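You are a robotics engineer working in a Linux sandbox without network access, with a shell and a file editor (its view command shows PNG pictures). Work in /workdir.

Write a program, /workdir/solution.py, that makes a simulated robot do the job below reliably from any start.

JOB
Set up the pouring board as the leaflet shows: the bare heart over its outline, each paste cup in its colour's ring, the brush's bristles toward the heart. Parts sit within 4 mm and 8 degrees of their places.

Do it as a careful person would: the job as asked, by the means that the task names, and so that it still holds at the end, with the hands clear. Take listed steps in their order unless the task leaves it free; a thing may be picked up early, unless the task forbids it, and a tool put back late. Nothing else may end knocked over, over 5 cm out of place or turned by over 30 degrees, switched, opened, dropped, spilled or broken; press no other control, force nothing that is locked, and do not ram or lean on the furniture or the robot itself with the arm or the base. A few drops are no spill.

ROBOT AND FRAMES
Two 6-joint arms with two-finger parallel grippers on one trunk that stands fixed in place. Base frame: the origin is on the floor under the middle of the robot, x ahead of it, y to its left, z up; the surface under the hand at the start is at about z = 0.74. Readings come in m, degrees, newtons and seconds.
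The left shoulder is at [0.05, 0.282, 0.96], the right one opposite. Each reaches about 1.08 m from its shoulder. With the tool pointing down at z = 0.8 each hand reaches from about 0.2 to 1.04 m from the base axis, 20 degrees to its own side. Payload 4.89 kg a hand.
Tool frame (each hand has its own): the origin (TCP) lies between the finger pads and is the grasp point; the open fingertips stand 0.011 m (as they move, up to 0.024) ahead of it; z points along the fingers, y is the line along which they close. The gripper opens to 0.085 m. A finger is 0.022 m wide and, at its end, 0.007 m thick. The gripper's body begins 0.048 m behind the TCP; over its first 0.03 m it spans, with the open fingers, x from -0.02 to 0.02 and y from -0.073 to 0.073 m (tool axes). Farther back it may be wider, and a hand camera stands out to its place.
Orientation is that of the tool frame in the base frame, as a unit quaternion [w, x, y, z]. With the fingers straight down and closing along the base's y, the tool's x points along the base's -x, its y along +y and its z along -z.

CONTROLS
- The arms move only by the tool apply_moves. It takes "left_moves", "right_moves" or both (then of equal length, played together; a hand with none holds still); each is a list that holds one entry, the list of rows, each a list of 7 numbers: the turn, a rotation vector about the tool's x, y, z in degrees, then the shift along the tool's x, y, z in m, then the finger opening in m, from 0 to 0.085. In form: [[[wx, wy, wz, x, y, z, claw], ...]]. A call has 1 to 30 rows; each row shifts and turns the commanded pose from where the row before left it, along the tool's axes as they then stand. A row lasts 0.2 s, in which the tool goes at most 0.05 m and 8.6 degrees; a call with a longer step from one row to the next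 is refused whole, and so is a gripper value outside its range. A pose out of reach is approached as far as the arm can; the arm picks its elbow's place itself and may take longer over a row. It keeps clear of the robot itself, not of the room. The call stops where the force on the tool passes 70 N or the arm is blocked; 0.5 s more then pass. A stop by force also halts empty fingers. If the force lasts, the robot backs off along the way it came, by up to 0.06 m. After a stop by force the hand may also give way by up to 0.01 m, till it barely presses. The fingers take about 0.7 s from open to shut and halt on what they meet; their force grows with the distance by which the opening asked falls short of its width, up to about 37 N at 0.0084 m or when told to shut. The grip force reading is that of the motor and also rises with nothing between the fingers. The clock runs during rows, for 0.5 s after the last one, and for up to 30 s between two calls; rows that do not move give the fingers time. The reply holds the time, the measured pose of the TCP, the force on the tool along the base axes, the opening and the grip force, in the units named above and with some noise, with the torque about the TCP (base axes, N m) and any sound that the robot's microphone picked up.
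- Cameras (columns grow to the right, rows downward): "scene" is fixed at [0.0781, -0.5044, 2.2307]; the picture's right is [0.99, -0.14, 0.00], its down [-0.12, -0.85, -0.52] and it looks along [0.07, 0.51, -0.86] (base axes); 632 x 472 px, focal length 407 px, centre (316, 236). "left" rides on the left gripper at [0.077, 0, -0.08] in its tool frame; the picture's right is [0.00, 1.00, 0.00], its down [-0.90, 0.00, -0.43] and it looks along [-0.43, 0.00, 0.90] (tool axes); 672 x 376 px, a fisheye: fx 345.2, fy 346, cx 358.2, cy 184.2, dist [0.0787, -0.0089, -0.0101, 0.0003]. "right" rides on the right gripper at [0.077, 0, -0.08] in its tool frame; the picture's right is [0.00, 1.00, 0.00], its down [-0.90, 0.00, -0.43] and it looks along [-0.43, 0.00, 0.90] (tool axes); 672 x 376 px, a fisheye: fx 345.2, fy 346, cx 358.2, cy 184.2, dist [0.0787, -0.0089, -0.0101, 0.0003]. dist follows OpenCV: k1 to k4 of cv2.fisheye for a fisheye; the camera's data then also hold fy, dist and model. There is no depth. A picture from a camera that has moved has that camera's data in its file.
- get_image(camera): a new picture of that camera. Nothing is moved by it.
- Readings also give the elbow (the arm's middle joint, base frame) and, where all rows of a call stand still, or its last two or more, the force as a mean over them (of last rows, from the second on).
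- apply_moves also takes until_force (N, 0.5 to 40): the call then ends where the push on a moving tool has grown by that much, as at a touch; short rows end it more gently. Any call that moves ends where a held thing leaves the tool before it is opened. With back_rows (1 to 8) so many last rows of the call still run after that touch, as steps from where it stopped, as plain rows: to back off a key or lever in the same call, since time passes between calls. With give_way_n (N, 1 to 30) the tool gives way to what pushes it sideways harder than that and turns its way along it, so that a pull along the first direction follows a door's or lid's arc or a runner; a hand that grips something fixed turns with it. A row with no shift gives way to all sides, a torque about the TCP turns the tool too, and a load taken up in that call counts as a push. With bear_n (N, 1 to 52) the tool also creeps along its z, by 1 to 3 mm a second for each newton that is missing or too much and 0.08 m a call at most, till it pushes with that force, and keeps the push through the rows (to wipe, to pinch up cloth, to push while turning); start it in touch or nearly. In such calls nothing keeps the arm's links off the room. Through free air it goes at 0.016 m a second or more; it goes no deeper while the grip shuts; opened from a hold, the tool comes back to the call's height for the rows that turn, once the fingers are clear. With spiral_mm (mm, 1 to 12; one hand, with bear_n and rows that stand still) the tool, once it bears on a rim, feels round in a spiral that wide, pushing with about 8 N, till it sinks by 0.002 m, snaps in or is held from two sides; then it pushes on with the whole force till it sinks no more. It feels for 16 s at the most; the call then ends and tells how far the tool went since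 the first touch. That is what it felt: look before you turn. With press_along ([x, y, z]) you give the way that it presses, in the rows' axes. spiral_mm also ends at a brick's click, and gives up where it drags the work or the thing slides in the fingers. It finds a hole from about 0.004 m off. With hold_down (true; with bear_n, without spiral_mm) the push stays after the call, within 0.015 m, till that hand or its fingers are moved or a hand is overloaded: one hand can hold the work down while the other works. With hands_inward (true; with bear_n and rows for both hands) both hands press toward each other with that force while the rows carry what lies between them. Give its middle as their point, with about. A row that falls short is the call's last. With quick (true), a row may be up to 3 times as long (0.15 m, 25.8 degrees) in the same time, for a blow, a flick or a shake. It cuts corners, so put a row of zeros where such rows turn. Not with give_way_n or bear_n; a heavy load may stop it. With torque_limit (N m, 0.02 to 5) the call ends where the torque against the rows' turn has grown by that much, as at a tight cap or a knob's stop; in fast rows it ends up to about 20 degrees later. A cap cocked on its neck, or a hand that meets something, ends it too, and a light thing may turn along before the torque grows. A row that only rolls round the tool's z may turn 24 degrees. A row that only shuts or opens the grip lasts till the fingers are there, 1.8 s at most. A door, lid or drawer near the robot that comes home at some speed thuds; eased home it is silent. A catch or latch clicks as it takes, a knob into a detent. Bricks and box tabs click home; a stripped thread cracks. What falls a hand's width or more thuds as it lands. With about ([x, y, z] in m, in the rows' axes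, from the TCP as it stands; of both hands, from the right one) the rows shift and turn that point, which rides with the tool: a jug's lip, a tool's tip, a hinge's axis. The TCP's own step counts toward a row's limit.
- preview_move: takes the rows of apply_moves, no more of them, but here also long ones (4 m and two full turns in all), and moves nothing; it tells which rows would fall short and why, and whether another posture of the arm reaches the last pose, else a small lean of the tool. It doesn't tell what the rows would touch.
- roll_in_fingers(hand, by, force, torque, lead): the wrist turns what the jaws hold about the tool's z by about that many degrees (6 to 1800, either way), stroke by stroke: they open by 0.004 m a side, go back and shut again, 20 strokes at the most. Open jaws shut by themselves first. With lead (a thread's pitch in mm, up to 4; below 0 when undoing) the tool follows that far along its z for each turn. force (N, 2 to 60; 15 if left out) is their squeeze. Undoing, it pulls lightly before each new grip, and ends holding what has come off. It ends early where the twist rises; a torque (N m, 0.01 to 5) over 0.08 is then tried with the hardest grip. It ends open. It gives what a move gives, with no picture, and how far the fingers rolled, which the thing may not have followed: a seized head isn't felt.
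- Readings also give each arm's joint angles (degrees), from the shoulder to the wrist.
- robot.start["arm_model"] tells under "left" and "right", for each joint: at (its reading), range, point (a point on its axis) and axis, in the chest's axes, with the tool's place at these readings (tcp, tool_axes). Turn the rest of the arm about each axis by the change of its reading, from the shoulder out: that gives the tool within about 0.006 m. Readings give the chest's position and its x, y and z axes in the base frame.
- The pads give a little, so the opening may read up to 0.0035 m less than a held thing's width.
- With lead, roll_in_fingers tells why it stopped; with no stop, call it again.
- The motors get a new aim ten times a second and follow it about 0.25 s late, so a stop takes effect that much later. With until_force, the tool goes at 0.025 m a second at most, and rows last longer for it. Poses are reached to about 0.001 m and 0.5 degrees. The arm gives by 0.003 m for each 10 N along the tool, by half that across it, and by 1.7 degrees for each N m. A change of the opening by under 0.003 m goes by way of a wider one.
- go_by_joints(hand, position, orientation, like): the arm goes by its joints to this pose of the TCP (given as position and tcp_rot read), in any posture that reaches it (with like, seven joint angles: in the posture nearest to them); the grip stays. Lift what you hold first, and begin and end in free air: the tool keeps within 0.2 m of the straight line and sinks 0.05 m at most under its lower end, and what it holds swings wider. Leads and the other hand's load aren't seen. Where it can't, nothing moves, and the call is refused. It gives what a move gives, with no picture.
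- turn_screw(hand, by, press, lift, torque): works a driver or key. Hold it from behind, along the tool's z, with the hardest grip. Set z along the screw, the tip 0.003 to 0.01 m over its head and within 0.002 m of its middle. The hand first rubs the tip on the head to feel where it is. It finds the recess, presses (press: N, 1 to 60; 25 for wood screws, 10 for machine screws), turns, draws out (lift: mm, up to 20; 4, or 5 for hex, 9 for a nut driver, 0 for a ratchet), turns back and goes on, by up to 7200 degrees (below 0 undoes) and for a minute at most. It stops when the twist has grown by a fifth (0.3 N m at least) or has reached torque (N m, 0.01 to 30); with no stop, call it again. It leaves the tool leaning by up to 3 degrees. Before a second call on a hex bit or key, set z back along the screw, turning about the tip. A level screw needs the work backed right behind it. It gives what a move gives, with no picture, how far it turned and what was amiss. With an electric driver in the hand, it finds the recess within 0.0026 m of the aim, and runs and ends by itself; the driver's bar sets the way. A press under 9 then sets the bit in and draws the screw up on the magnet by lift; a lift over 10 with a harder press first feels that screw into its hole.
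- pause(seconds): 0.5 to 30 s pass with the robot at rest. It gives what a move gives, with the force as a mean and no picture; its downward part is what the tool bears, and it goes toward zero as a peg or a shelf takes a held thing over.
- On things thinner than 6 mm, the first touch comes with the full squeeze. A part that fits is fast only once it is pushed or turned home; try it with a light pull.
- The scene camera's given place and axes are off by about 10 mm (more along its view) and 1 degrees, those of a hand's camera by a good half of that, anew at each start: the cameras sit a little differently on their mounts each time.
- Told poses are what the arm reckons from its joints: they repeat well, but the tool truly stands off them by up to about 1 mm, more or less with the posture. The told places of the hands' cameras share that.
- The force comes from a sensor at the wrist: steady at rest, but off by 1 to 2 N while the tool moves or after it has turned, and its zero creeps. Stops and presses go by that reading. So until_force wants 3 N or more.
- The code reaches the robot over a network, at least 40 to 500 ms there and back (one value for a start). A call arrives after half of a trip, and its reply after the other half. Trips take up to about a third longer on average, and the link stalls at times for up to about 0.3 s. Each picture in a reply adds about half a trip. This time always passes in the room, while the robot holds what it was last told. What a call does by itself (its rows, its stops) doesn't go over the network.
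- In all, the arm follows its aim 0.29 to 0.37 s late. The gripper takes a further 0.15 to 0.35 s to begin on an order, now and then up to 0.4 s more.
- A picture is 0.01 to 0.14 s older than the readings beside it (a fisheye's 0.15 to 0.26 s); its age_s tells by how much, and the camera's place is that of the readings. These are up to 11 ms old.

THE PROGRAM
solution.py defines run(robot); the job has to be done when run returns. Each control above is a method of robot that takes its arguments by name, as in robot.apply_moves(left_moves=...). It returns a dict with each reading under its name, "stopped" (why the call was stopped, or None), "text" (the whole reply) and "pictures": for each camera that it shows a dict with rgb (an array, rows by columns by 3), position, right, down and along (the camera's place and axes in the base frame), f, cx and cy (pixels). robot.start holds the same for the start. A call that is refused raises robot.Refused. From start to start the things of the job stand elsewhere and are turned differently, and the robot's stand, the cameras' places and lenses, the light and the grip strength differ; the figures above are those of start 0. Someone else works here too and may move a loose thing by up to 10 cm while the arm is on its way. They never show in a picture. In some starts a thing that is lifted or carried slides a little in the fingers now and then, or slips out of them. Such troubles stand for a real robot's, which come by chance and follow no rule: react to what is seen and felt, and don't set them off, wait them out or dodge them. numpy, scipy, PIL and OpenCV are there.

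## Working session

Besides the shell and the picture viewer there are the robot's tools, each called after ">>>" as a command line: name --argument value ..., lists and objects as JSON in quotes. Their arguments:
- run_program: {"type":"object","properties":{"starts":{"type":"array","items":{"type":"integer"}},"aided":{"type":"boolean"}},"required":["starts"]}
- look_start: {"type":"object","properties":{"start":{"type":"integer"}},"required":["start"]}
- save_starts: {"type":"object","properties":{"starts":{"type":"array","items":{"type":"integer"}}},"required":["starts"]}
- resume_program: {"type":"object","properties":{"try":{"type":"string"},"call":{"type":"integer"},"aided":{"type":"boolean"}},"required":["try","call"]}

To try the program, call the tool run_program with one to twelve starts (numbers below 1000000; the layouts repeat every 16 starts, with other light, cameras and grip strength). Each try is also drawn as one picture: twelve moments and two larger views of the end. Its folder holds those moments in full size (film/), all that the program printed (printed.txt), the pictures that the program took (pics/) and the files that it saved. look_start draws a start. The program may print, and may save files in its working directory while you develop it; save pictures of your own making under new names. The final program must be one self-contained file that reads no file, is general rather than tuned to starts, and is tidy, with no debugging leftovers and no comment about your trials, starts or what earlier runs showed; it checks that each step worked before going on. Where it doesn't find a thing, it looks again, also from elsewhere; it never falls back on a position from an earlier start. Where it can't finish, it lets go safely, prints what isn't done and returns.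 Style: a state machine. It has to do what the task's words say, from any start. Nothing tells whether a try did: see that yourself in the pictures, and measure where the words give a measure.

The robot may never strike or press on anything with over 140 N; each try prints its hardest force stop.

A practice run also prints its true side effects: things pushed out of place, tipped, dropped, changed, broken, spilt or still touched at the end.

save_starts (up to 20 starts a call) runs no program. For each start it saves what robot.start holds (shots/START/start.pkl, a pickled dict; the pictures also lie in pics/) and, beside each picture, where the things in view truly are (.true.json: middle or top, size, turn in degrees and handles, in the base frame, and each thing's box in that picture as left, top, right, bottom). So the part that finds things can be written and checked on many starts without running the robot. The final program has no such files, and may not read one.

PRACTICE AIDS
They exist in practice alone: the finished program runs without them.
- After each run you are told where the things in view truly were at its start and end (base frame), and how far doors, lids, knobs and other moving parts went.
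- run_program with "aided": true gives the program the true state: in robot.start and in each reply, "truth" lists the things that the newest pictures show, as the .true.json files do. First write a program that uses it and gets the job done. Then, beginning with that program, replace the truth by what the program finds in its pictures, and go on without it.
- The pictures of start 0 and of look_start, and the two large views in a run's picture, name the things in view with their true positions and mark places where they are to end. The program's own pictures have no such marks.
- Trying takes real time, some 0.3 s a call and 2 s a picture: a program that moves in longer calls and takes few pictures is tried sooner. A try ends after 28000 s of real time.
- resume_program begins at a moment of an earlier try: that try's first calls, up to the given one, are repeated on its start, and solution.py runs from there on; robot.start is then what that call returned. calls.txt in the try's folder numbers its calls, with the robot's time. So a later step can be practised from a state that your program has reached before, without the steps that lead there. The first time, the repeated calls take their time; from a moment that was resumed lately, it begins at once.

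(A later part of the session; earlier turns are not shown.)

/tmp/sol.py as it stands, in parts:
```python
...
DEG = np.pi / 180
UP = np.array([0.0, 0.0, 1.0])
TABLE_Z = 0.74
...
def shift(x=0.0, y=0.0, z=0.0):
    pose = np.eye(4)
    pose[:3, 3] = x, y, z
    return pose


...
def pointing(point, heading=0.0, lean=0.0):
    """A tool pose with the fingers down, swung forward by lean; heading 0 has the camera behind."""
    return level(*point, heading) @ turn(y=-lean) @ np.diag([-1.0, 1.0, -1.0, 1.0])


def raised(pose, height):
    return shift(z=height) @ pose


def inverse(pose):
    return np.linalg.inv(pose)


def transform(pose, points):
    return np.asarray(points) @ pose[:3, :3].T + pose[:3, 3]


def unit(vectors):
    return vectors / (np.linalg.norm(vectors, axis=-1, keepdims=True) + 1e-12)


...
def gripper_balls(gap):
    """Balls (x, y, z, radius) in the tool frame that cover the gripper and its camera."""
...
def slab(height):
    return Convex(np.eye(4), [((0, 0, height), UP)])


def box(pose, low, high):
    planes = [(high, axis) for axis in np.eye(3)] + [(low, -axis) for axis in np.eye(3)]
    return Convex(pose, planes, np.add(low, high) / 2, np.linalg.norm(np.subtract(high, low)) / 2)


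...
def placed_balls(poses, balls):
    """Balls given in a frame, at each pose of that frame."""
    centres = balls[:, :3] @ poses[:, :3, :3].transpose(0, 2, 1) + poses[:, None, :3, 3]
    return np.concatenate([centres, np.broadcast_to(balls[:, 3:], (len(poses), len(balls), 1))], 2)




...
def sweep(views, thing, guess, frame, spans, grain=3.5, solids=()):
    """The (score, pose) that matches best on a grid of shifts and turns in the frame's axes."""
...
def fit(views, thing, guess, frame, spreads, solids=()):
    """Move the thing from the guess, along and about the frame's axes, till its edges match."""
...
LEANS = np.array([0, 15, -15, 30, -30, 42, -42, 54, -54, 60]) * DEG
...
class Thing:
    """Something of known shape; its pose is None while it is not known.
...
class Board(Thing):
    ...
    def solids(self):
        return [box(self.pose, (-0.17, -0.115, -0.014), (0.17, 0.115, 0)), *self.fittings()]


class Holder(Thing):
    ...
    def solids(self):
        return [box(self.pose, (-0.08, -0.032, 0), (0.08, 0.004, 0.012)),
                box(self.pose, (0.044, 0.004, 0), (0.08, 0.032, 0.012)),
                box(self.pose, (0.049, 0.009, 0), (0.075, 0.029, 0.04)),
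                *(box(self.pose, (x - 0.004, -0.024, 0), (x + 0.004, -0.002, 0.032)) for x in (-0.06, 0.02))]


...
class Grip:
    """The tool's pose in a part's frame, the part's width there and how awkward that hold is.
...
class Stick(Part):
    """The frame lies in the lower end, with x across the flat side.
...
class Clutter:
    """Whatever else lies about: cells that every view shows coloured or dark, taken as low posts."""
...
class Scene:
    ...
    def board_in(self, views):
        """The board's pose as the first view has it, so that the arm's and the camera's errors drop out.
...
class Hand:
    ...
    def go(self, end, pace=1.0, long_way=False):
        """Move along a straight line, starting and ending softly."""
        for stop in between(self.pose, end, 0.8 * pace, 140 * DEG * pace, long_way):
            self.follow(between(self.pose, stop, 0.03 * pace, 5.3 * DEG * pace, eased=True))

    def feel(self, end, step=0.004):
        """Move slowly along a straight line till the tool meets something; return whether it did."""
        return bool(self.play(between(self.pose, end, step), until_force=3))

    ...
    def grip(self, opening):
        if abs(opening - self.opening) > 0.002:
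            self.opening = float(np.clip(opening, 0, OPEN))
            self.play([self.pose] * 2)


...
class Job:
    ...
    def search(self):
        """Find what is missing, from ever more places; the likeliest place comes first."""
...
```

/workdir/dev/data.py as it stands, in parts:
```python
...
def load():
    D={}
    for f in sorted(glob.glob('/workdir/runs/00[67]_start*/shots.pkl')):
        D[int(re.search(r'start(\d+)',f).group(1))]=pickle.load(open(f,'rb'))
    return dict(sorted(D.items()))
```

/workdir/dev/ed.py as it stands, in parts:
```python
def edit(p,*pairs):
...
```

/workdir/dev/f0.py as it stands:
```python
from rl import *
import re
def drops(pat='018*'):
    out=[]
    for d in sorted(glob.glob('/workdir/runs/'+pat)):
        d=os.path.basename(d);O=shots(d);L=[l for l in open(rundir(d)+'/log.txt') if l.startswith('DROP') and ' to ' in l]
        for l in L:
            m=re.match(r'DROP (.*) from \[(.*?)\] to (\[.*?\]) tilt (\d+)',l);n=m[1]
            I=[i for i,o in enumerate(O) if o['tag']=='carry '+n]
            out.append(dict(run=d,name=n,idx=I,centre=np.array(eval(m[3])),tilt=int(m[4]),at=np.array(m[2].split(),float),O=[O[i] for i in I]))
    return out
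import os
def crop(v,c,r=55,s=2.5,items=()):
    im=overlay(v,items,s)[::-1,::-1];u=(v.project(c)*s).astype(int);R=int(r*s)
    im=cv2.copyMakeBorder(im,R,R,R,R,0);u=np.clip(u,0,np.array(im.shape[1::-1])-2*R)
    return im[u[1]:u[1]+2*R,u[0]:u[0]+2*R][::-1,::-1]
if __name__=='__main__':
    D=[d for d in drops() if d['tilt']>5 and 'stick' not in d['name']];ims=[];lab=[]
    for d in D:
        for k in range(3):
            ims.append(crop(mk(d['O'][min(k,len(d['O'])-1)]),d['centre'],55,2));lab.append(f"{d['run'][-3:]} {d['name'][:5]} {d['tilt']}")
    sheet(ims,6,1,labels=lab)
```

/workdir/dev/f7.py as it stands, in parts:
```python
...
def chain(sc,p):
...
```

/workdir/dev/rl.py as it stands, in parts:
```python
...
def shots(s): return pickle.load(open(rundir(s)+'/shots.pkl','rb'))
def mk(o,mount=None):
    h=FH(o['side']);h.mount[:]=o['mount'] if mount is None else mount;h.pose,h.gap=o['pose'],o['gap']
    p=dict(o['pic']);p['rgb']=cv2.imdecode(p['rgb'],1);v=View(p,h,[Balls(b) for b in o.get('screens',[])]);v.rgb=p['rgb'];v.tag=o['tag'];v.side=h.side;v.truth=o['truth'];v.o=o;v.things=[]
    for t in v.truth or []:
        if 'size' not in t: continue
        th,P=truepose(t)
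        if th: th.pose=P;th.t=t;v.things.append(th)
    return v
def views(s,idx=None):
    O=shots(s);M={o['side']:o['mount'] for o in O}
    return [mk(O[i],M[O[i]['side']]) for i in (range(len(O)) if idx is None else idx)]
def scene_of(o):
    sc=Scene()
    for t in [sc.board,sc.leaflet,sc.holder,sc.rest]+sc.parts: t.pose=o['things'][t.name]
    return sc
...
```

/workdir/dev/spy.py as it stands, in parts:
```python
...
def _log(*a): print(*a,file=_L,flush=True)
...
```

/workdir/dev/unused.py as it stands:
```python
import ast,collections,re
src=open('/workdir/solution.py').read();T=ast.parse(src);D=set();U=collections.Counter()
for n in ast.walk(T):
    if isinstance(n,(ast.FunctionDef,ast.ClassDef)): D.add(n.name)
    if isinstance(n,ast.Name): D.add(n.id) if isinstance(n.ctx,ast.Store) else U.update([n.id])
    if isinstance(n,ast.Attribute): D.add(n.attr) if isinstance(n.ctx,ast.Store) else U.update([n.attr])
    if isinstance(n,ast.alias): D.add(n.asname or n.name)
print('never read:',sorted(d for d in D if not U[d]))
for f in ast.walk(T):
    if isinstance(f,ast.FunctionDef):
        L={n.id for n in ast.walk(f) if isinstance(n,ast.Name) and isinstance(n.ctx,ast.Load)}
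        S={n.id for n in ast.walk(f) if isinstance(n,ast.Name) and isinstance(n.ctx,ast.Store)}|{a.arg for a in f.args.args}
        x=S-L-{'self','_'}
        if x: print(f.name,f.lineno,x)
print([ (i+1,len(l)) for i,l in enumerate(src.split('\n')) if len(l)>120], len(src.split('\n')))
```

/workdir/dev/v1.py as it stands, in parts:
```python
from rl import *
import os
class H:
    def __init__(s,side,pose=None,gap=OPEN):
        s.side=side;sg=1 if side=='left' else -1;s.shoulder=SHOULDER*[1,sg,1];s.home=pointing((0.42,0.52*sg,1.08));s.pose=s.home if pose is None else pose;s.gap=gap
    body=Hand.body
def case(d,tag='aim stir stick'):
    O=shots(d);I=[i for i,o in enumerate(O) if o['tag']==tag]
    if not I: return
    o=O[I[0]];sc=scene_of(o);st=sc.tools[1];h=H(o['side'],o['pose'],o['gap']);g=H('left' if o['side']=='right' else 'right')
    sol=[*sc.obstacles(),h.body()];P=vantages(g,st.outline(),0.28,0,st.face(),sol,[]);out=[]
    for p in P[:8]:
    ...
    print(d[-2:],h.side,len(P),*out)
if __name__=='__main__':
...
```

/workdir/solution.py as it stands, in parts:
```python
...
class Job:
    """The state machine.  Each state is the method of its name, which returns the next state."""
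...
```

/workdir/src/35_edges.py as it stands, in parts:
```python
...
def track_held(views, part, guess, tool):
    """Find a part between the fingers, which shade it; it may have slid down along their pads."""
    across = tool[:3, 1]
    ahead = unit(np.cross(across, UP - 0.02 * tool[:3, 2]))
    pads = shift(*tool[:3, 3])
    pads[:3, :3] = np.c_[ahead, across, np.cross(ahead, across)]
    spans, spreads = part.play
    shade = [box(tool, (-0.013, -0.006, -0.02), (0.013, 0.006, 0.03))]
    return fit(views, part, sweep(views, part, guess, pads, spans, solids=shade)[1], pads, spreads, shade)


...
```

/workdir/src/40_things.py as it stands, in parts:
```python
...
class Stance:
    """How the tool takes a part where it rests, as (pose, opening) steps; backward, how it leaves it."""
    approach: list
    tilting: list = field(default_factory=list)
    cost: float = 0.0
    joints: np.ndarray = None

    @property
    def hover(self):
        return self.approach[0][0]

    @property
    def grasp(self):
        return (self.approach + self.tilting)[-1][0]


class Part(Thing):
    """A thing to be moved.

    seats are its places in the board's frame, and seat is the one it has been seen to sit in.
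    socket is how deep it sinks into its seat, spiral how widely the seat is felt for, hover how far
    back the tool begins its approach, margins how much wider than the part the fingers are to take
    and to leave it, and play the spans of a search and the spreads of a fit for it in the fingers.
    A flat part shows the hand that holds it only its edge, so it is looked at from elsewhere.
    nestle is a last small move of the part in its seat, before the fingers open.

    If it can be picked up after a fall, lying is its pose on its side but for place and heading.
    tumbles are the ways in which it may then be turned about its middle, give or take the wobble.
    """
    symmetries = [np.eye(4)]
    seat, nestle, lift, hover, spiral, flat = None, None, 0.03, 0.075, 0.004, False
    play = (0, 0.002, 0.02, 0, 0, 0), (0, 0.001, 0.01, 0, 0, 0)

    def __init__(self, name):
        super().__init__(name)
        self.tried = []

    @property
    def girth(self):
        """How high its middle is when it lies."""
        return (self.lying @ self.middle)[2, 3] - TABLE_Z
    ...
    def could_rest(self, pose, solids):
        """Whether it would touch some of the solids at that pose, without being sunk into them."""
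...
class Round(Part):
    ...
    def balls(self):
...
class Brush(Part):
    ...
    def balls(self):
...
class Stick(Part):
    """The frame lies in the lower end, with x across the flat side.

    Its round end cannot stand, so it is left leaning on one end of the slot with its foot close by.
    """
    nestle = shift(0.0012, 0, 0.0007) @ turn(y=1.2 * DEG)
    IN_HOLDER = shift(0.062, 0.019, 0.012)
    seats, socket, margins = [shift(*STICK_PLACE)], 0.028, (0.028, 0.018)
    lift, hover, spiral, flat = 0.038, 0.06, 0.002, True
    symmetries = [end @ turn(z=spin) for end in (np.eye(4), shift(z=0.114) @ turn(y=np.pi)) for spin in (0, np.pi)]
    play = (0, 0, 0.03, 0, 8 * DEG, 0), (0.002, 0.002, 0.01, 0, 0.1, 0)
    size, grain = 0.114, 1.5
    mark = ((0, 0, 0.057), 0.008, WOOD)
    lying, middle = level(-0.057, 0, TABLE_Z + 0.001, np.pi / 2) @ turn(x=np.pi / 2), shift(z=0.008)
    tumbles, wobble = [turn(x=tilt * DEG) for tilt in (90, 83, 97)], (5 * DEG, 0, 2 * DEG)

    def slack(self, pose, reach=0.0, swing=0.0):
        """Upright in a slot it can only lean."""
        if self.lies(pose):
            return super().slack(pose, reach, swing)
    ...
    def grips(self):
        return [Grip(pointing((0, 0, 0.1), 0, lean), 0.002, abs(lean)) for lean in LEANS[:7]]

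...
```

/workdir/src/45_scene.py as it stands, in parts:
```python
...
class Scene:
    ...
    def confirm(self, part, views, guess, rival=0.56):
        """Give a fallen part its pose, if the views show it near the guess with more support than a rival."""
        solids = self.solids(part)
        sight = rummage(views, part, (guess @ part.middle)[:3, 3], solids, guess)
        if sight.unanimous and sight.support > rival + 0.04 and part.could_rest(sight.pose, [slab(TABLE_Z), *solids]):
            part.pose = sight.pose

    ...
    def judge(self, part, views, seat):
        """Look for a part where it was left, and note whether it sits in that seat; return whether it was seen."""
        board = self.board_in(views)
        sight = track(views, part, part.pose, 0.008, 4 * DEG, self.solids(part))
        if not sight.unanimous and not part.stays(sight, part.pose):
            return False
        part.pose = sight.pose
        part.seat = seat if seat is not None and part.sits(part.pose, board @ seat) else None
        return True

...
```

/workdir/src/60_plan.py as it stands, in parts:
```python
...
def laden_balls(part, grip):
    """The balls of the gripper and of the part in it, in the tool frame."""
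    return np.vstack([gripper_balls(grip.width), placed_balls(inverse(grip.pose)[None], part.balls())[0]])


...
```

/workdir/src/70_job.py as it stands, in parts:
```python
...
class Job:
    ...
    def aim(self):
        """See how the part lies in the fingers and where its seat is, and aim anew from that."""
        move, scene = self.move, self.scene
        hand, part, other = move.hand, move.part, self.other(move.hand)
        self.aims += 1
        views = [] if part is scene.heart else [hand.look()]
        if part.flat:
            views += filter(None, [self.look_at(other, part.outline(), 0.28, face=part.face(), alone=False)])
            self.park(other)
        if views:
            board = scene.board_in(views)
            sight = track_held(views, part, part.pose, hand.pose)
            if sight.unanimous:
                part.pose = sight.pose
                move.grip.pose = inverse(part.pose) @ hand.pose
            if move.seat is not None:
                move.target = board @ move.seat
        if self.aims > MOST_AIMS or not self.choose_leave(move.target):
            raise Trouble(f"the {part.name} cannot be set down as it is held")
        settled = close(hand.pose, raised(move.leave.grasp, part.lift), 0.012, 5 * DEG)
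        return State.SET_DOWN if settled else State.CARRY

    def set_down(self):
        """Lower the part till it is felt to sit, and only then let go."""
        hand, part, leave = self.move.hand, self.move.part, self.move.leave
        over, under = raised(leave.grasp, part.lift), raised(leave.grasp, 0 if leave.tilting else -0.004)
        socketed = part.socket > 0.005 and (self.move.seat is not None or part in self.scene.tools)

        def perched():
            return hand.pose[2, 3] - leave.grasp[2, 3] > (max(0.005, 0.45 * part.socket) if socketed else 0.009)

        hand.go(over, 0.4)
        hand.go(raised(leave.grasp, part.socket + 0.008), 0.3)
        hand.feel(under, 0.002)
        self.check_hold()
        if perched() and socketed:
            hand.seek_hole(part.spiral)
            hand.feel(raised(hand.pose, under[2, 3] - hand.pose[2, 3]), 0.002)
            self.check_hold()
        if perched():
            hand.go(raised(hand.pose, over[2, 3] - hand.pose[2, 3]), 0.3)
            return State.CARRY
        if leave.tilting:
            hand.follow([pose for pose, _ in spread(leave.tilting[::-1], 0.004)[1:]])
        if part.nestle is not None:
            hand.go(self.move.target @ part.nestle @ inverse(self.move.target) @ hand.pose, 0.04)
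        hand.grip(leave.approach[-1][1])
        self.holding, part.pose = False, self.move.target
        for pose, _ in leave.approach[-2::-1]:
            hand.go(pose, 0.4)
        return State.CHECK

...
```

View /workdir/v/a.png

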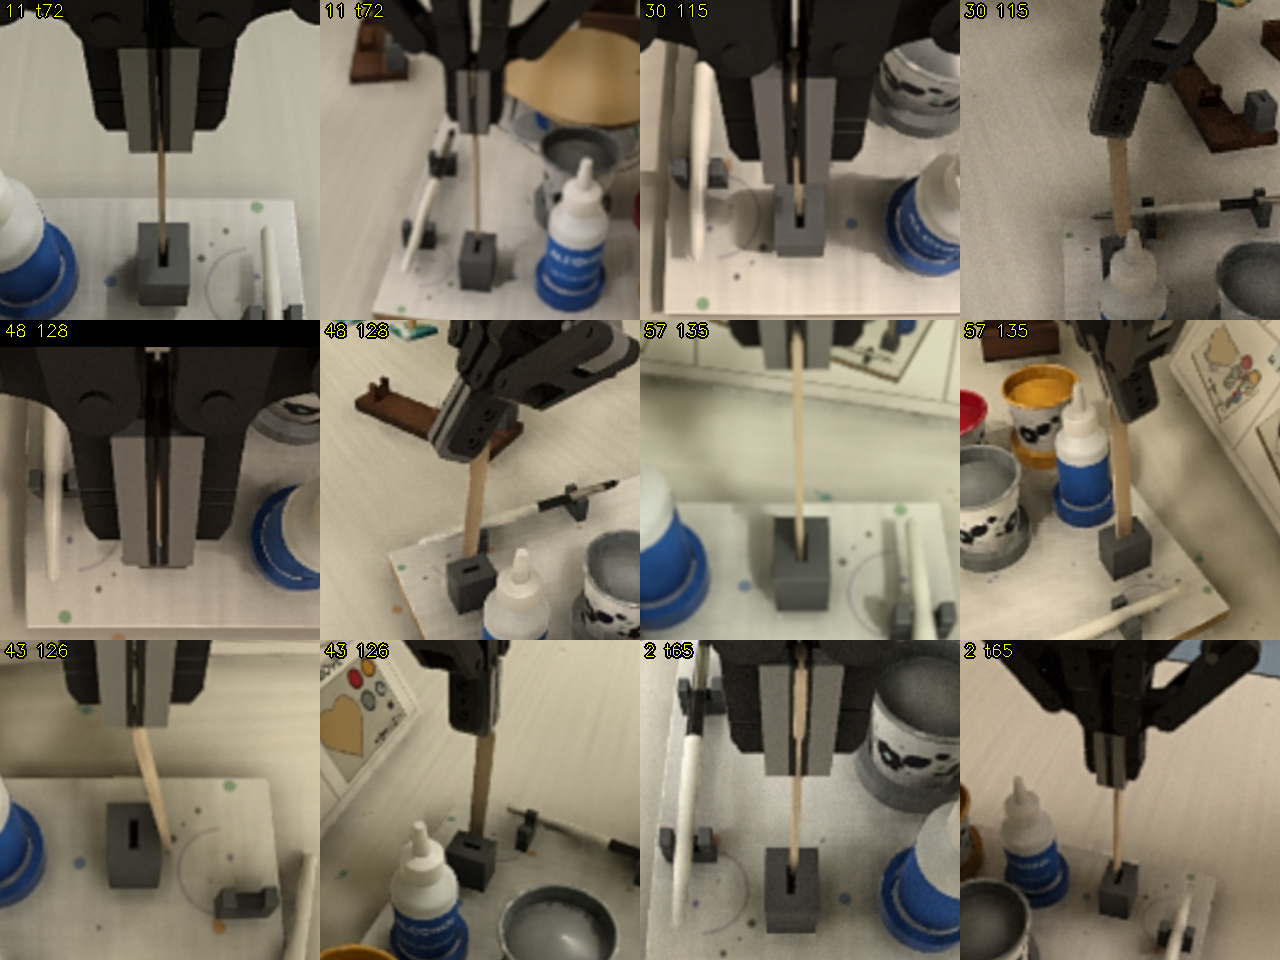

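```bash
cd /workdir/dev; cat > g7.py <<'EOF'
from f0 import *
A=pickle.load(open('/tmp/aims.pkl','rb'))
def pads_of(tool):
    across = tool[:3, 1]
    ahead = unit(np.cross(across, UP - 0.02 * tool[:3, 2]))
    pads = shift(*tool[:3, 3])
    pads[:3, :3] = np.c_[ahead, across, np.cross(ahead, across)]
    return pads,[box(tool, (-0.013, -0.006, -0.02), (0.013, 0.006, 0.03))]
SP=(0.002,0.002,0.01,0,0.1,0)
def vA(V,p,g,tool,grain=1.5,z=0.045,t=10):
    pads,shade=pads_of(tool)
    return fit(V,p,sweep(V,p,g,pads,(0,0,z,0,t*DEG,0),grain,shade)[1],pads,SP,shade)
def vB(V,p,g,tool,grain=2,step=0.009,t=10,key=lambda s:s.support):
    pads,shade=pads_of(tool)
    S=[fit(V,p,sweep(V,p,raised(g,-d),pads,(0,0,step/2,0,t*DEG,0),grain,shade)[1],pads,SP,shade) for d in np.arange(-step,0.046,step)]
    return max(S,key=key)
def vC(V,p,g,tool,grain=1.5,z=0.045,t=10):
    pads,shade=pads_of(tool)
    s=fit(V,p,sweep(V,p,g,pads,(0,0,0.02,0,t*DEG,0),3,shade)[1],pads,SP,shade)
    P=sweep(V,p,s.pose,s.pose,(0,0,z,0,0,0),grain,shade)[1]
    return fit(V,p,P,pads,SP,shade)
cases=[]
for n,(r,a,b,t) in enumerate(A):
    V=[mk(a),mk(b)];sc=scene_of(a);p=sc.tools[1];sc.board_in(V)
    ts=transform(p.pose,(0,0,0.057))[2]-t['centre'][2]
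    if n in(43,51,52,57,58): continue
    cases.append((n,r,V,p,a,t,ts))
def test(f,verbose=False):
    E=[];t0=time.process_time()
    for n,r,V,p,a,t,ts in cases:
        row=[]
        for s in (0,0.012,0.025,0.038):
            g=raised(p.pose,s-ts);x=f(V,p,g,a['tool']);P=x.pose if x.support>0.55 and x.least>0.4 and x.seen>0.15 else g
            e=(transform(P,(0,0,0.057))-t['centre'])*1000;E.append((s,*e));row.append((e[2],x))
        if verbose and max(abs(e) for e,x in row)>4: print(n,r,*[f'{e:.0f}({x.support:.2f},{x.least:.2f},{x.seen:.2f})' for e,x in row])
    E=np.array(E);print(len(E),'bad',(abs(E[:,3])>4).sum(),'>10:',(abs(E[:,3])>10).sum(),'bad s=0',(abs(E[E[:,0]==0,3])>4).sum(),'xy',np.percentile(np.hypot(E[:,1],E[:,2]),[50,90,97]),f'{(time.process_time()-t0)/len(E):.2f}s')
from functools import partial as F
if __name__=='__main__':
  for a in sys.argv[1:]: print(a);test(eval(a),True)
EOF
python g7.py "F(vA,grain=3.5)" "F(vA,grain=1.5)" "F(vA,grain=2.2)" "F(vB)" "F(vC)"
```

```text
F(vA,grain=3.5)
2 015_start65 1(0.97,0.93,0.46) 0(0.95,0.91,0.48) 12(0.82,0.75,0.54) 2(0.89,0.83,0.50)
11 015_start72 -9(0.93,0.92,0.53) 23(0.71,0.67,0.57) 20(0.81,0.77,0.58) 23(0.94,0.93,0.55)
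16 017_start76 0(0.98,0.96,0.45) 0(0.98,0.96,0.45) 0(0.98,0.96,0.44) 11(0.86,0.78,0.40)
25 019_start107 1(0.95,0.87,0.55) 1(0.95,0.89,0.55) 25(0.46,0.23,0.68) 1(0.95,0.87,0.55)
30 026_start115 2(0.95,0.95,0.34) 2(0.95,0.83,0.36) 1(0.96,0.87,0.34) 52(0.55,0.55,0.30)
34 026_start119 1(0.98,0.98,0.57) 1(0.98,0.97,0.58) 11(0.87,0.77,0.51) 1(0.98,0.97,0.57)
40 026_start124 -0(0.98,0.97,0.59) -0(0.99,0.98,0.60) 16(0.69,0.52,0.58) -0(0.99,0.98,0.59)
48 027_start128 1(0.97,0.97,0.28) 1(0.97,0.97,0.29) 68(0.64,0.64,0.27) 68(0.63,0.63,0.27)
53 027_start131 2(0.96,0.96,0.34) 2(0.95,0.95,0.33) 2(0.96,0.96,0.33) 46(0.63,0.63,0.27)
224 bad 13 >10: 12 bad s=0 1 xy [0.908 2.16  3.777] 0.05s
F(vA,grain=1.5)
2 015_start65 1(0.96,0.93,0.47) 13(0.81,0.73,0.54) 2(0.88,0.82,0.51) 4(0.78,0.67,0.55)
3 015_start66 -0(0.98,0.97,0.46) -0(0.98,0.97,0.46) 9(0.84,0.76,0.43) -0(0.97,0.97,0.46)
4 015_start67 1(0.97,0.94,0.35) 21(0.76,0.75,0.23) 21(0.76,0.75,0.23) 1(0.98,0.94,0.35)
5 015_start67 1(0.98,0.98,0.34) 14(0.79,0.76,0.27) 26(0.73,0.73,0.20) 38(1.00,1.00,0.01)
6 015_start67 1(0.94,0.94,0.40) 1(0.95,0.94,0.40) 1(0.95,0.94,0.40) 38(0.47,0.47,0.38)
11 015_start72 4(0.89,0.83,0.52) 20(0.86,0.78,0.58) 20(0.84,0.79,0.57) 35(0.95,0.94,0.50)
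15 017_start73 1(0.96,0.93,0.49) 1(0.96,0.92,0.49) 1(0.96,0.92,0.49) 19(0.65,0.52,0.55)
16 017_start76 0(0.98,0.96,0.45) 0(0.98,0.96,0.45) 0(0.98,0.96,0.45) 10(0.87,0.79,0.40)
26 019_start108 -0(0.96,0.95,0.53) 12(0.77,0.00,0.56) 25(0.66,0.00,0.62) -0(0.80,0.78,0.51)
30 026_start115 1(0.96,0.86,0.34) 6(0.78,0.71,0.33) 7(0.81,0.77,0.33) 6(0.81,0.81,0.33)
53 027_start131 2(0.96,0.96,0.34) 6(0.80,0.77,0.32) 5(0.80,0.78,0.32) 6(0.79,0.77,0.30)
56 027_start134 0(0.98,0.98,0.45) 0(0.98,0.97,0.44) 11(0.87,0.80,0.40) 0(0.98,0.98,0.45)
224 bad 24 >10: 14 bad s=0 1 xy [0.892 2.061 4.045] 0.12s
F(vA,grain=2.2)
1 015_start65 -1(0.96,0.92,0.48) 16(0.75,0.63,0.52) 23(0.79,0.68,0.52) 14(0.75,0.62,0.54)
2 015_start65 1(0.96,0.93,0.47) 13(0.79,0.69,0.53) 13(0.79,0.69,0.53) 13(0.79,0.69,0.53)
4 015_start67 1(0.97,0.91,0.35) 21(0.76,0.75,0.23) 22(0.78,0.78,0.23) 22(0.78,0.77,0.23)
11 015_start72 2(0.97,0.95,0.46) 20(0.89,0.84,0.56) 20(0.85,0.79,0.57) 38(0.76,0.65,0.52)
15 017_start73 1(0.96,0.92,0.50) 19(0.67,0.55,0.55) 18(0.65,0.56,0.54) 19(0.67,0.52,0.55)
25 019_start107 1(0.94,0.87,0.58) 1(0.95,0.89,0.55) 25(0.44,0.23,0.64) 1(0.95,0.94,0.52)
26 019_start108 -0(0.93,0.80,0.55) 1(0.76,0.76,0.53) 25(0.65,0.00,0.62) -0(0.80,0.78,0.50)
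30 026_start115 1(0.96,0.86,0.34) 23(0.66,0.66,0.35) 23(0.66,0.66,0.35) 23(0.66,0.66,0.35)
53 027_start131 2(0.96,0.96,0.34) 2(0.96,0.96,0.34) 2(0.96,0.96,0.34) 45(0.63,0.63,0.28)
224 bad 21 >10: 21 bad s=0 0 xy [0.94  2.139 3.942] 0.07s
F(vB)
11 015_start72 1(0.97,0.95,0.47) 3(0.96,0.92,0.47) -8(0.96,0.93,0.52) 1(0.97,0.95,0.47)
26 019_start108 -1(0.91,0.89,0.51) -0(0.93,0.93,0.46) -13(0.80,0.80,0.39) 38(0.81,0.00,0.55)
224 bad 3 >10: 2 bad s=0 0 xy [0.89  2.052 2.82 ] 0.43s
F(vC)
0 015_start64 0(0.98,0.98,0.49) 0(0.98,0.97,0.49) 0(0.98,0.98,0.49) 27(0.63,0.45,0.46)
1 015_start65 -1(0.97,0.95,0.46) -1(0.97,0.95,0.46) -0(0.95,0.93,0.48) 18(0.79,0.68,0.52)
2 015_start65 0(0.95,0.91,0.48) 13(0.81,0.72,0.53) 1(0.90,0.85,0.50) 2(0.87,0.81,0.52)
3 015_start66 -0(0.97,0.97,0.46) -0(0.97,0.97,0.46) -0(0.98,0.98,0.44) 16(0.72,0.61,0.43)
4 015_start67 1(0.98,0.93,0.36) 1(0.98,0.93,0.36) 24(0.80,0.80,0.22) 1(0.98,0.94,0.36)
6 015_start67 1(0.95,0.94,0.41) 1(0.95,0.94,0.41) 1(0.95,0.94,0.40) 38(0.45,0.45,0.38)
9 015_start70 -0(0.97,0.93,0.48) -0(0.97,0.93,0.48) -0(0.97,0.93,0.48) 7(0.87,0.81,0.47)
11 015_start72 6(0.92,0.88,0.52) 23(0.81,0.78,0.58) 23(0.82,0.79,0.59) 38(0.77,0.67,0.52)
15 017_start73 1(0.98,0.96,0.49) 1(0.98,0.96,0.49) 20(0.70,0.56,0.49) 16(0.66,0.53,0.53)
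16 017_start76 0(0.98,0.96,0.45) 0(0.98,0.96,0.45) 0(0.98,0.97,0.45) 15(0.87,0.79,0.41)
19 017_start88 -0(0.97,0.97,0.47) 0(0.97,0.97,0.47) 0(0.99,0.98,0.48) 4(0.87,0.80,0.42)
21 017_start91 -1(0.97,0.92,0.46) -1(0.97,0.92,0.46) -1(0.97,0.92,0.46) 11(0.69,0.58,0.48)
23 017_start94 1(0.96,0.93,0.45) 1(0.96,0.93,0.45) 1(0.96,0.93,0.45) 13(0.71,0.60,0.48)
26 019_start108 -0(0.97,0.96,0.55) 12(0.85,0.40,0.55) -1(0.93,0.92,0.52) 0(0.77,0.76,0.54)
30 026_start115 1(0.95,0.84,0.34) 1(0.95,0.85,0.34) 1(0.91,0.66,0.34) 38(0.55,0.55,0.29)
33 026_start118 0(0.96,0.90,0.46) 0(0.96,0.90,0.46) 17(0.85,0.78,0.42) 26(0.75,0.63,0.37)
38 026_start124 1(0.96,0.92,0.45) 1(0.97,0.95,0.45) 1(0.96,0.92,0.45) 8(0.85,0.76,0.42)
40 026_start124 -0(0.99,0.98,0.61) -0(0.99,0.98,0.61) 16(0.69,0.51,0.57) 16(0.69,0.52,0.57)
41 026_start124 -1(1.00,1.00,0.37) -1(1.00,1.00,0.37) -1(1.00,1.00,0.37) 38(0.46,0.46,0.41)
48 027_start128 1(0.98,0.98,0.29) 1(0.98,0.98,0.29) 3(0.93,0.93,0.29) 38(0.43,0.43,0.38)
49 027_start128 -0(0.99,0.99,0.66) -0(0.99,0.99,0.66) 0(0.96,0.94,0.64) 10(0.70,0.49,0.64)
224 bad 27 >10: 23 bad s=0 1 xy [0.862 2.618 3.996] 0.07s
```

```bash
cd /workdir; cp -r src /tmp/src_before_sag; cat > /tmp/e1.py <<'EOF'
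import sys; sys.path.insert(0,'dev'); from ed import edit
edit('35_edges.py',
('''    """Find a part between the fingers, which shade it; it may have slid down along their pads."""
''','''    """The pose of a part between the fingers, which shade it; it may have slid down along their pads."""
'''),
('''    return fit(views, part, sweep(views, part, guess, pads, spans, solids=shade)[1], pads, spreads, shade)
''','''    grain = Thing.grain if len(part.slides) == 1 else 2
    poses = [sweep(views, part, raised(guess, -slide), pads, spans, grain, shade)[1] for slide in part.slides]
    sights = [fit(views, part, pose, pads, spreads, shade) for pose in poses]
    return max(sights, key=lambda sight: sight.support * (sight.least > 0.4) * (sight.seen > 0.2))
'''))
EOF
cd dev; python g7.py "F(vB,grain=3.5)" "F(vB,grain=2.5)" "F(vB,grain=2,step=0.007)" "F(vB,grain=3.5,step=0.006)" "F(vB,grain=2,key=lambda s:s.support*(s.least>.4)*(s.seen>.2))" "F(vB,grain=3.5,key=lambda s:s.support*(s.least>.4)*(s.seen>.2))"  "F(vB,grain=3.5,step=0.006,key=lambda s:s.support+s.least+0.3*s.seen)" "F(vB,grain=3.5,step=0.006,t=15,key=lambda s:s.support+s.least+0.3*s.seen)"
```

```text
Still running in the background as job /tmp/bash_jobs.1000/76982eec6937 (pid 10036).
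```

```bash
cat /tmp/bash_jobs.1000/76982eec6937/stdout /tmp/bash_jobs.1000/76982eec6937/stderr
```

```text
F(vB,grain=3.5)
26 019_start108 -0(0.95,0.95,0.50) -0(0.85,0.85,0.41) -5(0.96,0.96,0.35) -0(0.97,0.97,0.46)
224 bad 1 >10: 0 bad s=0 0 xy [0.856 1.977 2.748] 0.29s
F(vB,grain=2.5)
11 015_start72 -10(0.95,0.92,0.53) -9(0.95,0.93,0.52) -8(0.96,0.93,0.52) 2(0.97,0.95,0.45)
27 019_start108 -15(0.94,0.93,0.40) -0(0.99,0.99,0.52) -0(0.99,0.99,0.52) -4(0.88,0.83,0.55)
224 bad 4 >10: 1 bad s=0 2 xy [0.898 1.97  2.735] 0.36s
F(vB,grain=2,step=0.007)
11 015_start72 -9(0.95,0.93,0.52) -8(0.96,0.93,0.52) 1(0.97,0.95,0.47) 3(0.96,0.92,0.47)
224 bad 2 >10: 0 bad s=0 1 xy [0.865 2.028 2.747] 0.47s
F(vB,grain=3.5,step=0.006)
26 019_start108 -0(0.95,0.95,0.50) -0(0.95,0.95,0.50) -5(0.96,0.96,0.35) -1(0.79,0.66,0.52)
224 bad 1 >10: 0 bad s=0 0 xy [0.872 1.96  2.742] 0.41s
F(vB,grain=2,key=lambda s:s.support*(s.least>.4)*(s.seen>.2))
11 015_start72 1(0.97,0.95,0.47) 3(0.96,0.92,0.47) -8(0.96,0.93,0.52) 1(0.97,0.95,0.47)
26 019_start108 -1(0.91,0.89,0.51) -0(0.93,0.93,0.46) -13(0.80,0.80,0.39) -17(0.57,0.57,0.50)
224 bad 3 >10: 2 bad s=0 0 xy [0.89  2.052 2.82 ] 0.44s
F(vB,grain=3.5,key=lambda s:s.support*(s.least>.4)*(s.seen>.2))
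26 019_start108 -0(0.95,0.95,0.50) -0(0.85,0.85,0.41) -5(0.96,0.96,0.35) -0(0.97,0.97,0.46)
224 bad 1 >10: 0 bad s=0 0 xy [0.856 1.977 2.748] 0.30s
F(vB,grain=3.5,step=0.006,key=lambda s:s.support+s.least+0.3*s.seen)
11 015_start72 -0(0.97,0.96,0.48) -0(0.97,0.96,0.48) 12(0.96,0.95,0.55) -0(0.97,0.95,0.47)
26 019_start108 -0(0.95,0.95,0.50) -0(0.95,0.95,0.50) -5(0.96,0.96,0.35) 0(0.76,0.76,0.55)
224 bad 2 >10: 1 bad s=0 0 xy [0.9   1.954 2.757] 0.35s
F(vB,grain=3.5,step=0.006,t=15,key=lambda s:s.support+s.least+0.3*s.seen)
11 015_start72 -0(0.97,0.96,0.48) -0(0.97,0.96,0.48) 12(0.96,0.95,0.55) -0(0.97,0.95,0.47)
27 019_start108 -18(0.92,0.92,0.37) -18(0.92,0.92,0.37) -0(0.99,0.99,0.52) 0(0.84,0.82,0.53)
224 bad 3 >10: 3 bad s=0 1 xy [0.903 1.954 2.757] 0.48s
```

```bash
cd /workdir; python - <<'EOF'
import glob,re,collections
D=collections.defaultdict(list)
for f in sorted(glob.glob('runs/02[67]*/log.txt')+glob.glob('runs/017*/log.txt')):
    part=None
    for l in open(f):
        if l.startswith('plan') and 'lean' in l: part=re.search(r'cpu\d+ (.*?) (left|right)',l)[1]; part=re.sub(r' \d|silver |gold |red ','',part)
        if l.startswith('  aim'):
            m=re.search(r'([\d.]+)(\([\d.]+\))?/([\d.]+)/([\d.]+)mm',l)
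            if m: D[part].append((float(m[1]),float(m[3])))
import numpy as np
for k,v in D.items():
    v=np.array(v);print(k,len(v),'support',np.percentile(v[:,0],[0,5,50]),'seen',np.percentile(v[:,1],[0,5,25,50]))
EOF
```

```text
riser cup 143 support [0.7   0.771 0.89 ] seen [0.54 0.56 0.57 0.59]
heart 39 support [0.82 0.85 0.95] seen [0.83  0.857 0.895 0.94 ]
paste cup 104 support [0.78  0.84  0.955] seen [0.36   0.4115 0.51   0.55  ]
dropper 36 support [0.73 0.84 0.95] seen [0.5  0.52 0.55 0.55]
brush 34 support [0.49 0.55 0.71] seen [0.24  0.26  0.31  0.335]
stir stick 45 support [0.48  0.754 0.96 ] seen [0.28  0.348 0.45  0.48 ]
```

```bash
cd /workdir; cat > /tmp/e1.py <<'EOF'
import sys; sys.path.insert(0,'dev'); from ed import edit
edit('35_edges.py',
('''    @property
    def unanimous(self):
        return self.sure and self.least > 0.4
''','''    def unanimous(self, seen=0.3):
        return self.seen > seen and self.support > 0.55 and self.least > 0.4
'''),
('''    return fit(views, part, sweep(views, part, guess, pads, spans, solids=shade)[1], pads, spreads, shade)
''','''    poses = [sweep(views, part, raised(guess, -slide), pads, spans, solids=shade)[1] for slide in part.slides]
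    return max((fit(views, part, pose, pads, spreads, shade) for pose in poses), key=lambda sight: sight.support)
'''))
edit('45_scene.py',
('''        if sight.unanimous and sight.support > rival + 0.04 and part.could_rest(sight.pose, [slab(TABLE_Z), *solids]):
''','''        if sight.unanimous() and sight.support > rival + 0.04 and part.could_rest(sight.pose, [slab(TABLE_Z), *solids]):
'''),
('if not sight.unanimous and','if not sight.unanimous() and'))
edit('70_job.py',
('if sight.unanimous:','if sight.unanimous(0.2):'),
('''        hand.go(raised(leave.grasp, part.socket + 0.008), 0.3)
        hand.feel(under, 0.002)
''','''        if not hand.feel(raised(leave.grasp, part.socket + 0.008)):
            hand.feel(under, 0.002)
'''))
edit('60_plan.py',
('''    """The balls of the gripper and of the part in it, in the tool frame."""
    return np.vstack([gripper_balls(grip.width), placed_balls(inverse(grip.pose)[None], part.balls())[0]])
''','''    """The balls of the gripper and of the part in it, also as it may slide down, in the tool frame."""
    poses = np.array([inverse(grip.pose) @ shift(z=-slide) for slide in {0, max(part.slides)}])
    return np.vstack([gripper_balls(grip.width), *placed_balls(poses, part.balls())])
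'''))
edit('40_things.py',
('''    and to leave it, and play the spans of a search and the spreads of a fit for it in the fingers.
''','''    and to leave it, and play the spans of a search and the spreads of a fit for it in the fingers.
    That search is made for each of the slides, by which the part may have sunk between the pads.
'''),
('''    play = (0, 0.002, 0.02, 0, 0, 0), (0, 0.001, 0.01, 0, 0, 0)
''','''    play, slides = ((0, 0.002, 0.02, 0, 0, 0), (0, 0.001, 0.01, 0, 0, 0)), [0]
'''),
('''    lift, hover, spiral, flat = 0.038, 0.06, 0.002, True
''','''    lift, hover, spiral, flat = 0.083, 0.06, 0.002, True
'''),
('''    play = (0, 0, 0.03, 0, 8 * DEG, 0), (0.002, 0.002, 0.01, 0, 0.1, 0)
''','''    play, slides = ((0, 0, 0.0045, 0, 10 * DEG, 0), (0.002, 0.002, 0.01, 0, 0.1, 0)), 0.009 * np.arange(-1, 6)
'''),
('''pointing((0, 0, 0.1), 0, lean), 0.002''','''pointing((0, 0, 0.09), 0, lean), 0.002'''))
EOF
python /tmp/e1.py; python dev/build.py; python dev/unused.py; cat dev/f7.py; cat dev/f17.py; ls dev
```

```text
never read: ['_', 'aim', 'carry', 'check', 'finish', 'inspect', 'plan', 'recover', 'search', 'set_down', 'survey']
turns 729 {'pose'}
has_room 742 {'pose', 'solids'}
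turns 832 {'pose'}
restings 953 {'on_board'}
stances 1192 {'taking'}
[] 2024
# plan chains for fallen parts
from f1 import *
from v1 import H
class FJ(Job):
    def __init__(s,sc):
        s.scene=sc;s.hands=[H('right'),H('left')];s.tries=Counter();s.holding=False
        for h in s.hands: h.joints=solve_arm(h.side,h.home[None])[0][0]
def lean(P): return np.degrees(np.arccos(np.clip(-P[2,2],-1,1)))
def chain(sc,p):
    j=FJ(sc);out=[]
    seats=[s for s in p.seats if not any(q is not p and q.pose is not None and apart(q.pose,sc.board.pose@s)<0.02 for q in sc.risers if p in sc.risers)] or p.seats
    for n in range(4):
        t=time.process_time();m=None
        for stops,seat in product(range(3),seats):
            m=j.first_move(p,p.pose,seat,stops)
            if m: break
        if not m: out.append(f'NONE {time.process_time()-t:.0f}s');break
        out.append(f"[{stops} {m.hand.side[0]} lean {lean(m.take.grasp):.0f}>{lean(m.leave.grasp):.0f} c{m.cost():.1f} {time.process_time()-t:.0f}s to {m.target[:2,3].round(2)} t{np.degrees(np.arccos(np.clip(m.target[2,2],-1,1))):.0f}]")
        p.pose=m.target
        if m.seat is not None: break
    return out
if __name__=='__main__':
  for k,d in enumerate(cases()):
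    if not eval(sys.argv[1]): continue
    V,sc,p=setup(d);p.pose=pickle.load(open(f'/tmp/fallen{k}.pkl','rb'))
    if k==4: p.pose=raised(p.pose,-0.005)
    print(k,d['name'],d['tilt'],p.pose[:3,3].round(2),*chain(sc,p),flush=True)
from f7 import *
O=shots('026_start121');o=O[-1];sc=scene_of(o);sc.clutter=Clutter(views('026_start121',range(16)),scene_of(O[16]).solids())
for q,s in zip(sc.risers,Riser.seats): q.seat=s
sc.heart.seat=sc.heart.seats[0]
j=FJ(sc)
for n in range(7):
    t=time.process_time();s=j.plan();m=j.move
    if not m: break
    print(s,m.part.name,m.hand.side,lean(m.take.grasp).round(),m.target[:3,3],m.seat is not None,f'{time.process_time()-t:.0f}s');m.part.pose=m.target;m.part.seat=m.seat
aided1.py
b1.py
brief.sh
build.py
c1.py
cal.pkl
cal2.pkl
collect.py
d1.py
d2.py
d3.py
d4.py
data.py
drop.py
drop2.py
ed.py
explore_base.py
f0.py
f1.py
f10.py
f11.py
f12.py
f13.py
f14.py
f15.py
f16.py
f17.py
f2.py
f3.py
f4.py
f5.py
f6.py
f7.py
f8.py
f9.py
g1.py
g2.py
g3.py
g4.py
g5.py
g6.py
g7.py
geo0.py
h1.py
h2.py
hx.py
ih.py
ih2.py
k1.py
m1.py
m2.py
m3.py
m4.py
m5.py
mont.py
mosaic.py
mv.py
ov.py
p1.py
p2.py
pinch.py
plan0.py
probe.py
probe2.py
pv.py
r1.py
r2.py
r3.py
recal.py
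rl.py
s1.py
s2.py
s3.py
score.py
sets.py
show.py
slides.py
slips.py
spy.py
st.py
st1.py
sv.py
t1.py
t2.py
t3.py
t4.py
t5.py
t6.py
t7.py
t8.py
unused.py
v1.py
```

```bash
cd /workdir/dev; cat > g8.py <<'EOF'
from f7 import *
for d in sorted(glob.glob('/workdir/runs/02[67]*')):
    r=os.path.basename(d);O=shots(r);I=[o for o in O if o['tag']=='approach stir stick']
    if not I: continue
    sc=scene_of(I[0]);sc.clutter=Clutter(views(r,range(16)),scene_of(O[16]).solids());p=sc.tools[1];P=p.pose;row=[]
    for z in (0.1,0.09,0.085):
        Stick.grips=lambda s:[Grip(pointing((0, 0, z), 0, l), 0.002, abs(l)) for l in LEANS[:7]]
        p.pose=P;row+=chain(sc,p)
    print(r,*[x[:x.find(' to')] for x in row],flush=True)
EOF
python g8.py
```

```text
026_start114 [0 l lean 0>0 c0.7 0s [0 l lean 0>0 c0.7 0s [0 l lean 0>0 c0.7 0s
026_start115 [0 l lean 15>15 c1.1 0s [0 l lean 15>15 c1.1 0s [0 l lean 15>15 c1.2 0s
026_start116 [0 l lean 0>0 c0.7 0s [0 l lean 0>0 c0.7 0s [0 l lean 0>0 c0.7 0s
026_start117 [0 l lean 0>0 c0.6 0s [0 l lean 0>0 c0.6 0s [0 l lean 0>0 c0.6 0s
026_start118 [0 l lean 0>0 c0.7 0s [0 l lean 0>0 c0.7 0s [0 l lean 0>0 c0.7 0s
026_start119 [0 l lean 15>15 c1.0 0s [0 l lean 15>15 c1.0 0s [0 l lean 15>15 c1.0 0s
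026_start120 [0 l lean 0>0 c0.6 0s [0 l lean 0>0 c0.6 0s [0 l lean 0>0 c0.6 0s
026_start122 [0 l lean 0>0 c0.7 0s [0 l lean 0>0 c0.7 0s [0 l lean 0>0 c0.7 0s
026_start123 [0 l lean 0>0 c0.6 0s [0 l lean 0>0 c0.6 0s [0 l lean 0>0 c0.6 0s
026_start124 [0 l lean 0>0 c0.7 0s [0 l lean 0>0 c0.7 0s [0 l lean 0>0 c0.7 0s
026_start125 [0 l lean 0>0 c0.7 0s [0 l lean 0>0 c0.7 0s [0 l lean 0>0 c0.7 0s
027_start126 [0 r lean 0>0 c0.7 0s [0 r lean 0>0 c0.7 0s [0 r lean 0>0 c0.7 0s
027_start127 [0 l lean 0>0 c0.7 0s [0 l lean 0>0 c0.6 0s [0 l lean 0>0 c0.6 0s
027_start128 [0 l lean 0>0 c0.6 0s [0 l lean 0>0 c0.6 0s [0 l lean 0>0 c0.6 0s
027_start129 [0 l lean 0>0 c0.6 0s [0 l lean 0>0 c0.6 0s [0 l lean 0>0 c0.6 0s
027_start130 [0 l lean 0>0 c0.7 0s [0 l lean 0>0 c0.7 0s [0 l lean 0>0 c0.7 0s
027_start131 [0 l lean 15>15 c1.1 0s [0 l lean 15>15 c1.1 0s [0 l lean 15>15 c1.1 0s
027_start132 [0 l lean 0>0 c0.7 0s [0 l lean 0>0 c0.7 0s [0 l lean 0>0 c0.7 0s
027_start133 [0 l lean 0>0 c0.6 0s [0 l lean 0>0 c0.6 0s [0 l lean 0>0 c0.6 0s
027_start134 [0 l lean 0>0 c0.7 0s [0 l lean 0>0 c0.7 0s [0 l lean 0>0 c0.7 0s
027_start135 [0 l lean 15>15 c1.0 0s [0 l lean 15>15 c1.0 0s [0 l lean 15>15 c1.0 0s
027_start136 [0 l lean 0>0 c0.6 0s [0 l lean 0>0 c0.6 0s [0 l lean 0>0 c0.6 0s
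027_start137 [0 l lean 0>0 c0.6 0s [0 l lean 0>0 c0.6 0s [0 l lean 0>0 c0.6 0s
```

```bash
cd /workdir; cat > dev/slide.py <<'EOF'
_grasp0=Job.grasp;_slid=[]
def _grasp(self):
    m=self.move
    if not isinstance(m.part,Stick) or _slid: return _grasp0(self)
    s=np.random.default_rng(int(_t.time())).uniform(0.015,0.04);_slid.append(s);_log('HIGH GRIP',round(s*1000))
    m.hand.go(raised(m.hand.pose,s),0.3);r=_grasp0(self);m.hand.go(raised(m.hand.pose,-s),0.3);return r
Job.grasp=_grasp
EOF
cat dev/build.py; python dev/build.py dev/spy.py dev/slide.py; tail -12 solution.py; cat dev/brief.sh; cat dev/score.py
```

```text
import glob,sys,types
def text(extra=(),skip=()):
    t=''.join(open(f).read() for f in sorted(glob.glob('/workdir/src/*.py')) if not any(s in f for s in skip))
    return t+''.join('\n\n'+open(f).read() for f in extra)
def module(extra=(),skip=()):
    m=types.ModuleType('sol');sys.modules['sol']=m;open('/tmp/sol.py','w').write(text(extra,skip));exec(compile(text(extra,skip),'/tmp/sol.py','exec'),m.__dict__);return m
if __name__=='__main__':
    open('/workdir/solution.py','w').write(text(sys.argv[1:]))
    try: job.run()
    except Exception: _log(_tb.format_exc());raise
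    finally: _pk.dump(shots,open('shots.pkl','wb'))


_grasp0=Job.grasp;_slid=[]
def _grasp(self):
    m=self.move
    if not isinstance(m.part,Stick) or _slid: return _grasp0(self)
    s=np.random.default_rng(int(_t.time())).uniform(0.015,0.04);_slid.append(s);_log('HIGH GRIP',round(s*1000))
    m.hand.go(raised(m.hand.pose,s),0.3);r=_grasp0(self);m.hand.go(raised(m.hand.pose,-s),0.3);return r
Job.grasp=_grasp
#!/bin/bash
# episodes after drops or troubles
for d in /workdir/runs/$1; do echo "== $(basename $d)"; python - $d/log.txt <<'P'
import sys
L=open(sys.argv[1]).read().split('\n');on=False
for l in L:
    if l.startswith(('DROP','!!','SKIP','Traceback')): on=True
    if on and 'SOUND' not in l and not l.startswith('recover'): print(l[:190])
    if 'check' in l and 'seat True' in l: on=False
P
done
# true end state of logged (aided) runs
from rl import *
import os
def score(d):
    O=shots(d);last={};ris=[]
    for o in O:
        for t in o['truth'] or []:
            if 'size' not in t: continue
            if 'riser' in t['name']: ris=[r for r in ris if np.linalg.norm(np.subtract(r['centre'],t['centre']))>0.02]+[t]
            else: last[t['name']]=t
    b=last['pouring board'];B=inverse(truepose(b)[1]);out=[]
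    def off(t,g): return np.linalg.norm(transform(B,t['centre'])[:2]-g)*1000
    out.append('ris '+' '.join(f"{min(off(r,g) for r in ris):.1f}" for g in DISCS));bad=max(min(off(r,g) for r in ris) for g in DISCS)>4
    for k,g in (('plywood',HEART_PLACE),('silver paste',RINGS['silver']),('gold paste',RINGS['gold']),('red paste',RINGS['red']),('dropper',RINGS['blue']),('dabbing',BRUSH_PLACE),('stir',STICK_PLACE)):
        t=[t for n,t in last.items() if k in n][0];e=off(t,g);y=wrap((t['yaw']-b['yaw'])*DEG)/DEG;bad|=e>4
        out.append(f"{k[:4]} {e:.1f}"+(f"/{y:.0f}°" if k in('plywood','dabbing') else '')+(f"/t{t['tilt']}" if t['tilt']>0 and k!='dabbing' else ''))
    print(d,'BAD' if bad else 'ok ',' | '.join(out))
for d in sorted(glob.glob('/workdir/runs/'+sys.argv[1])): score(os.path.basename(d))
```

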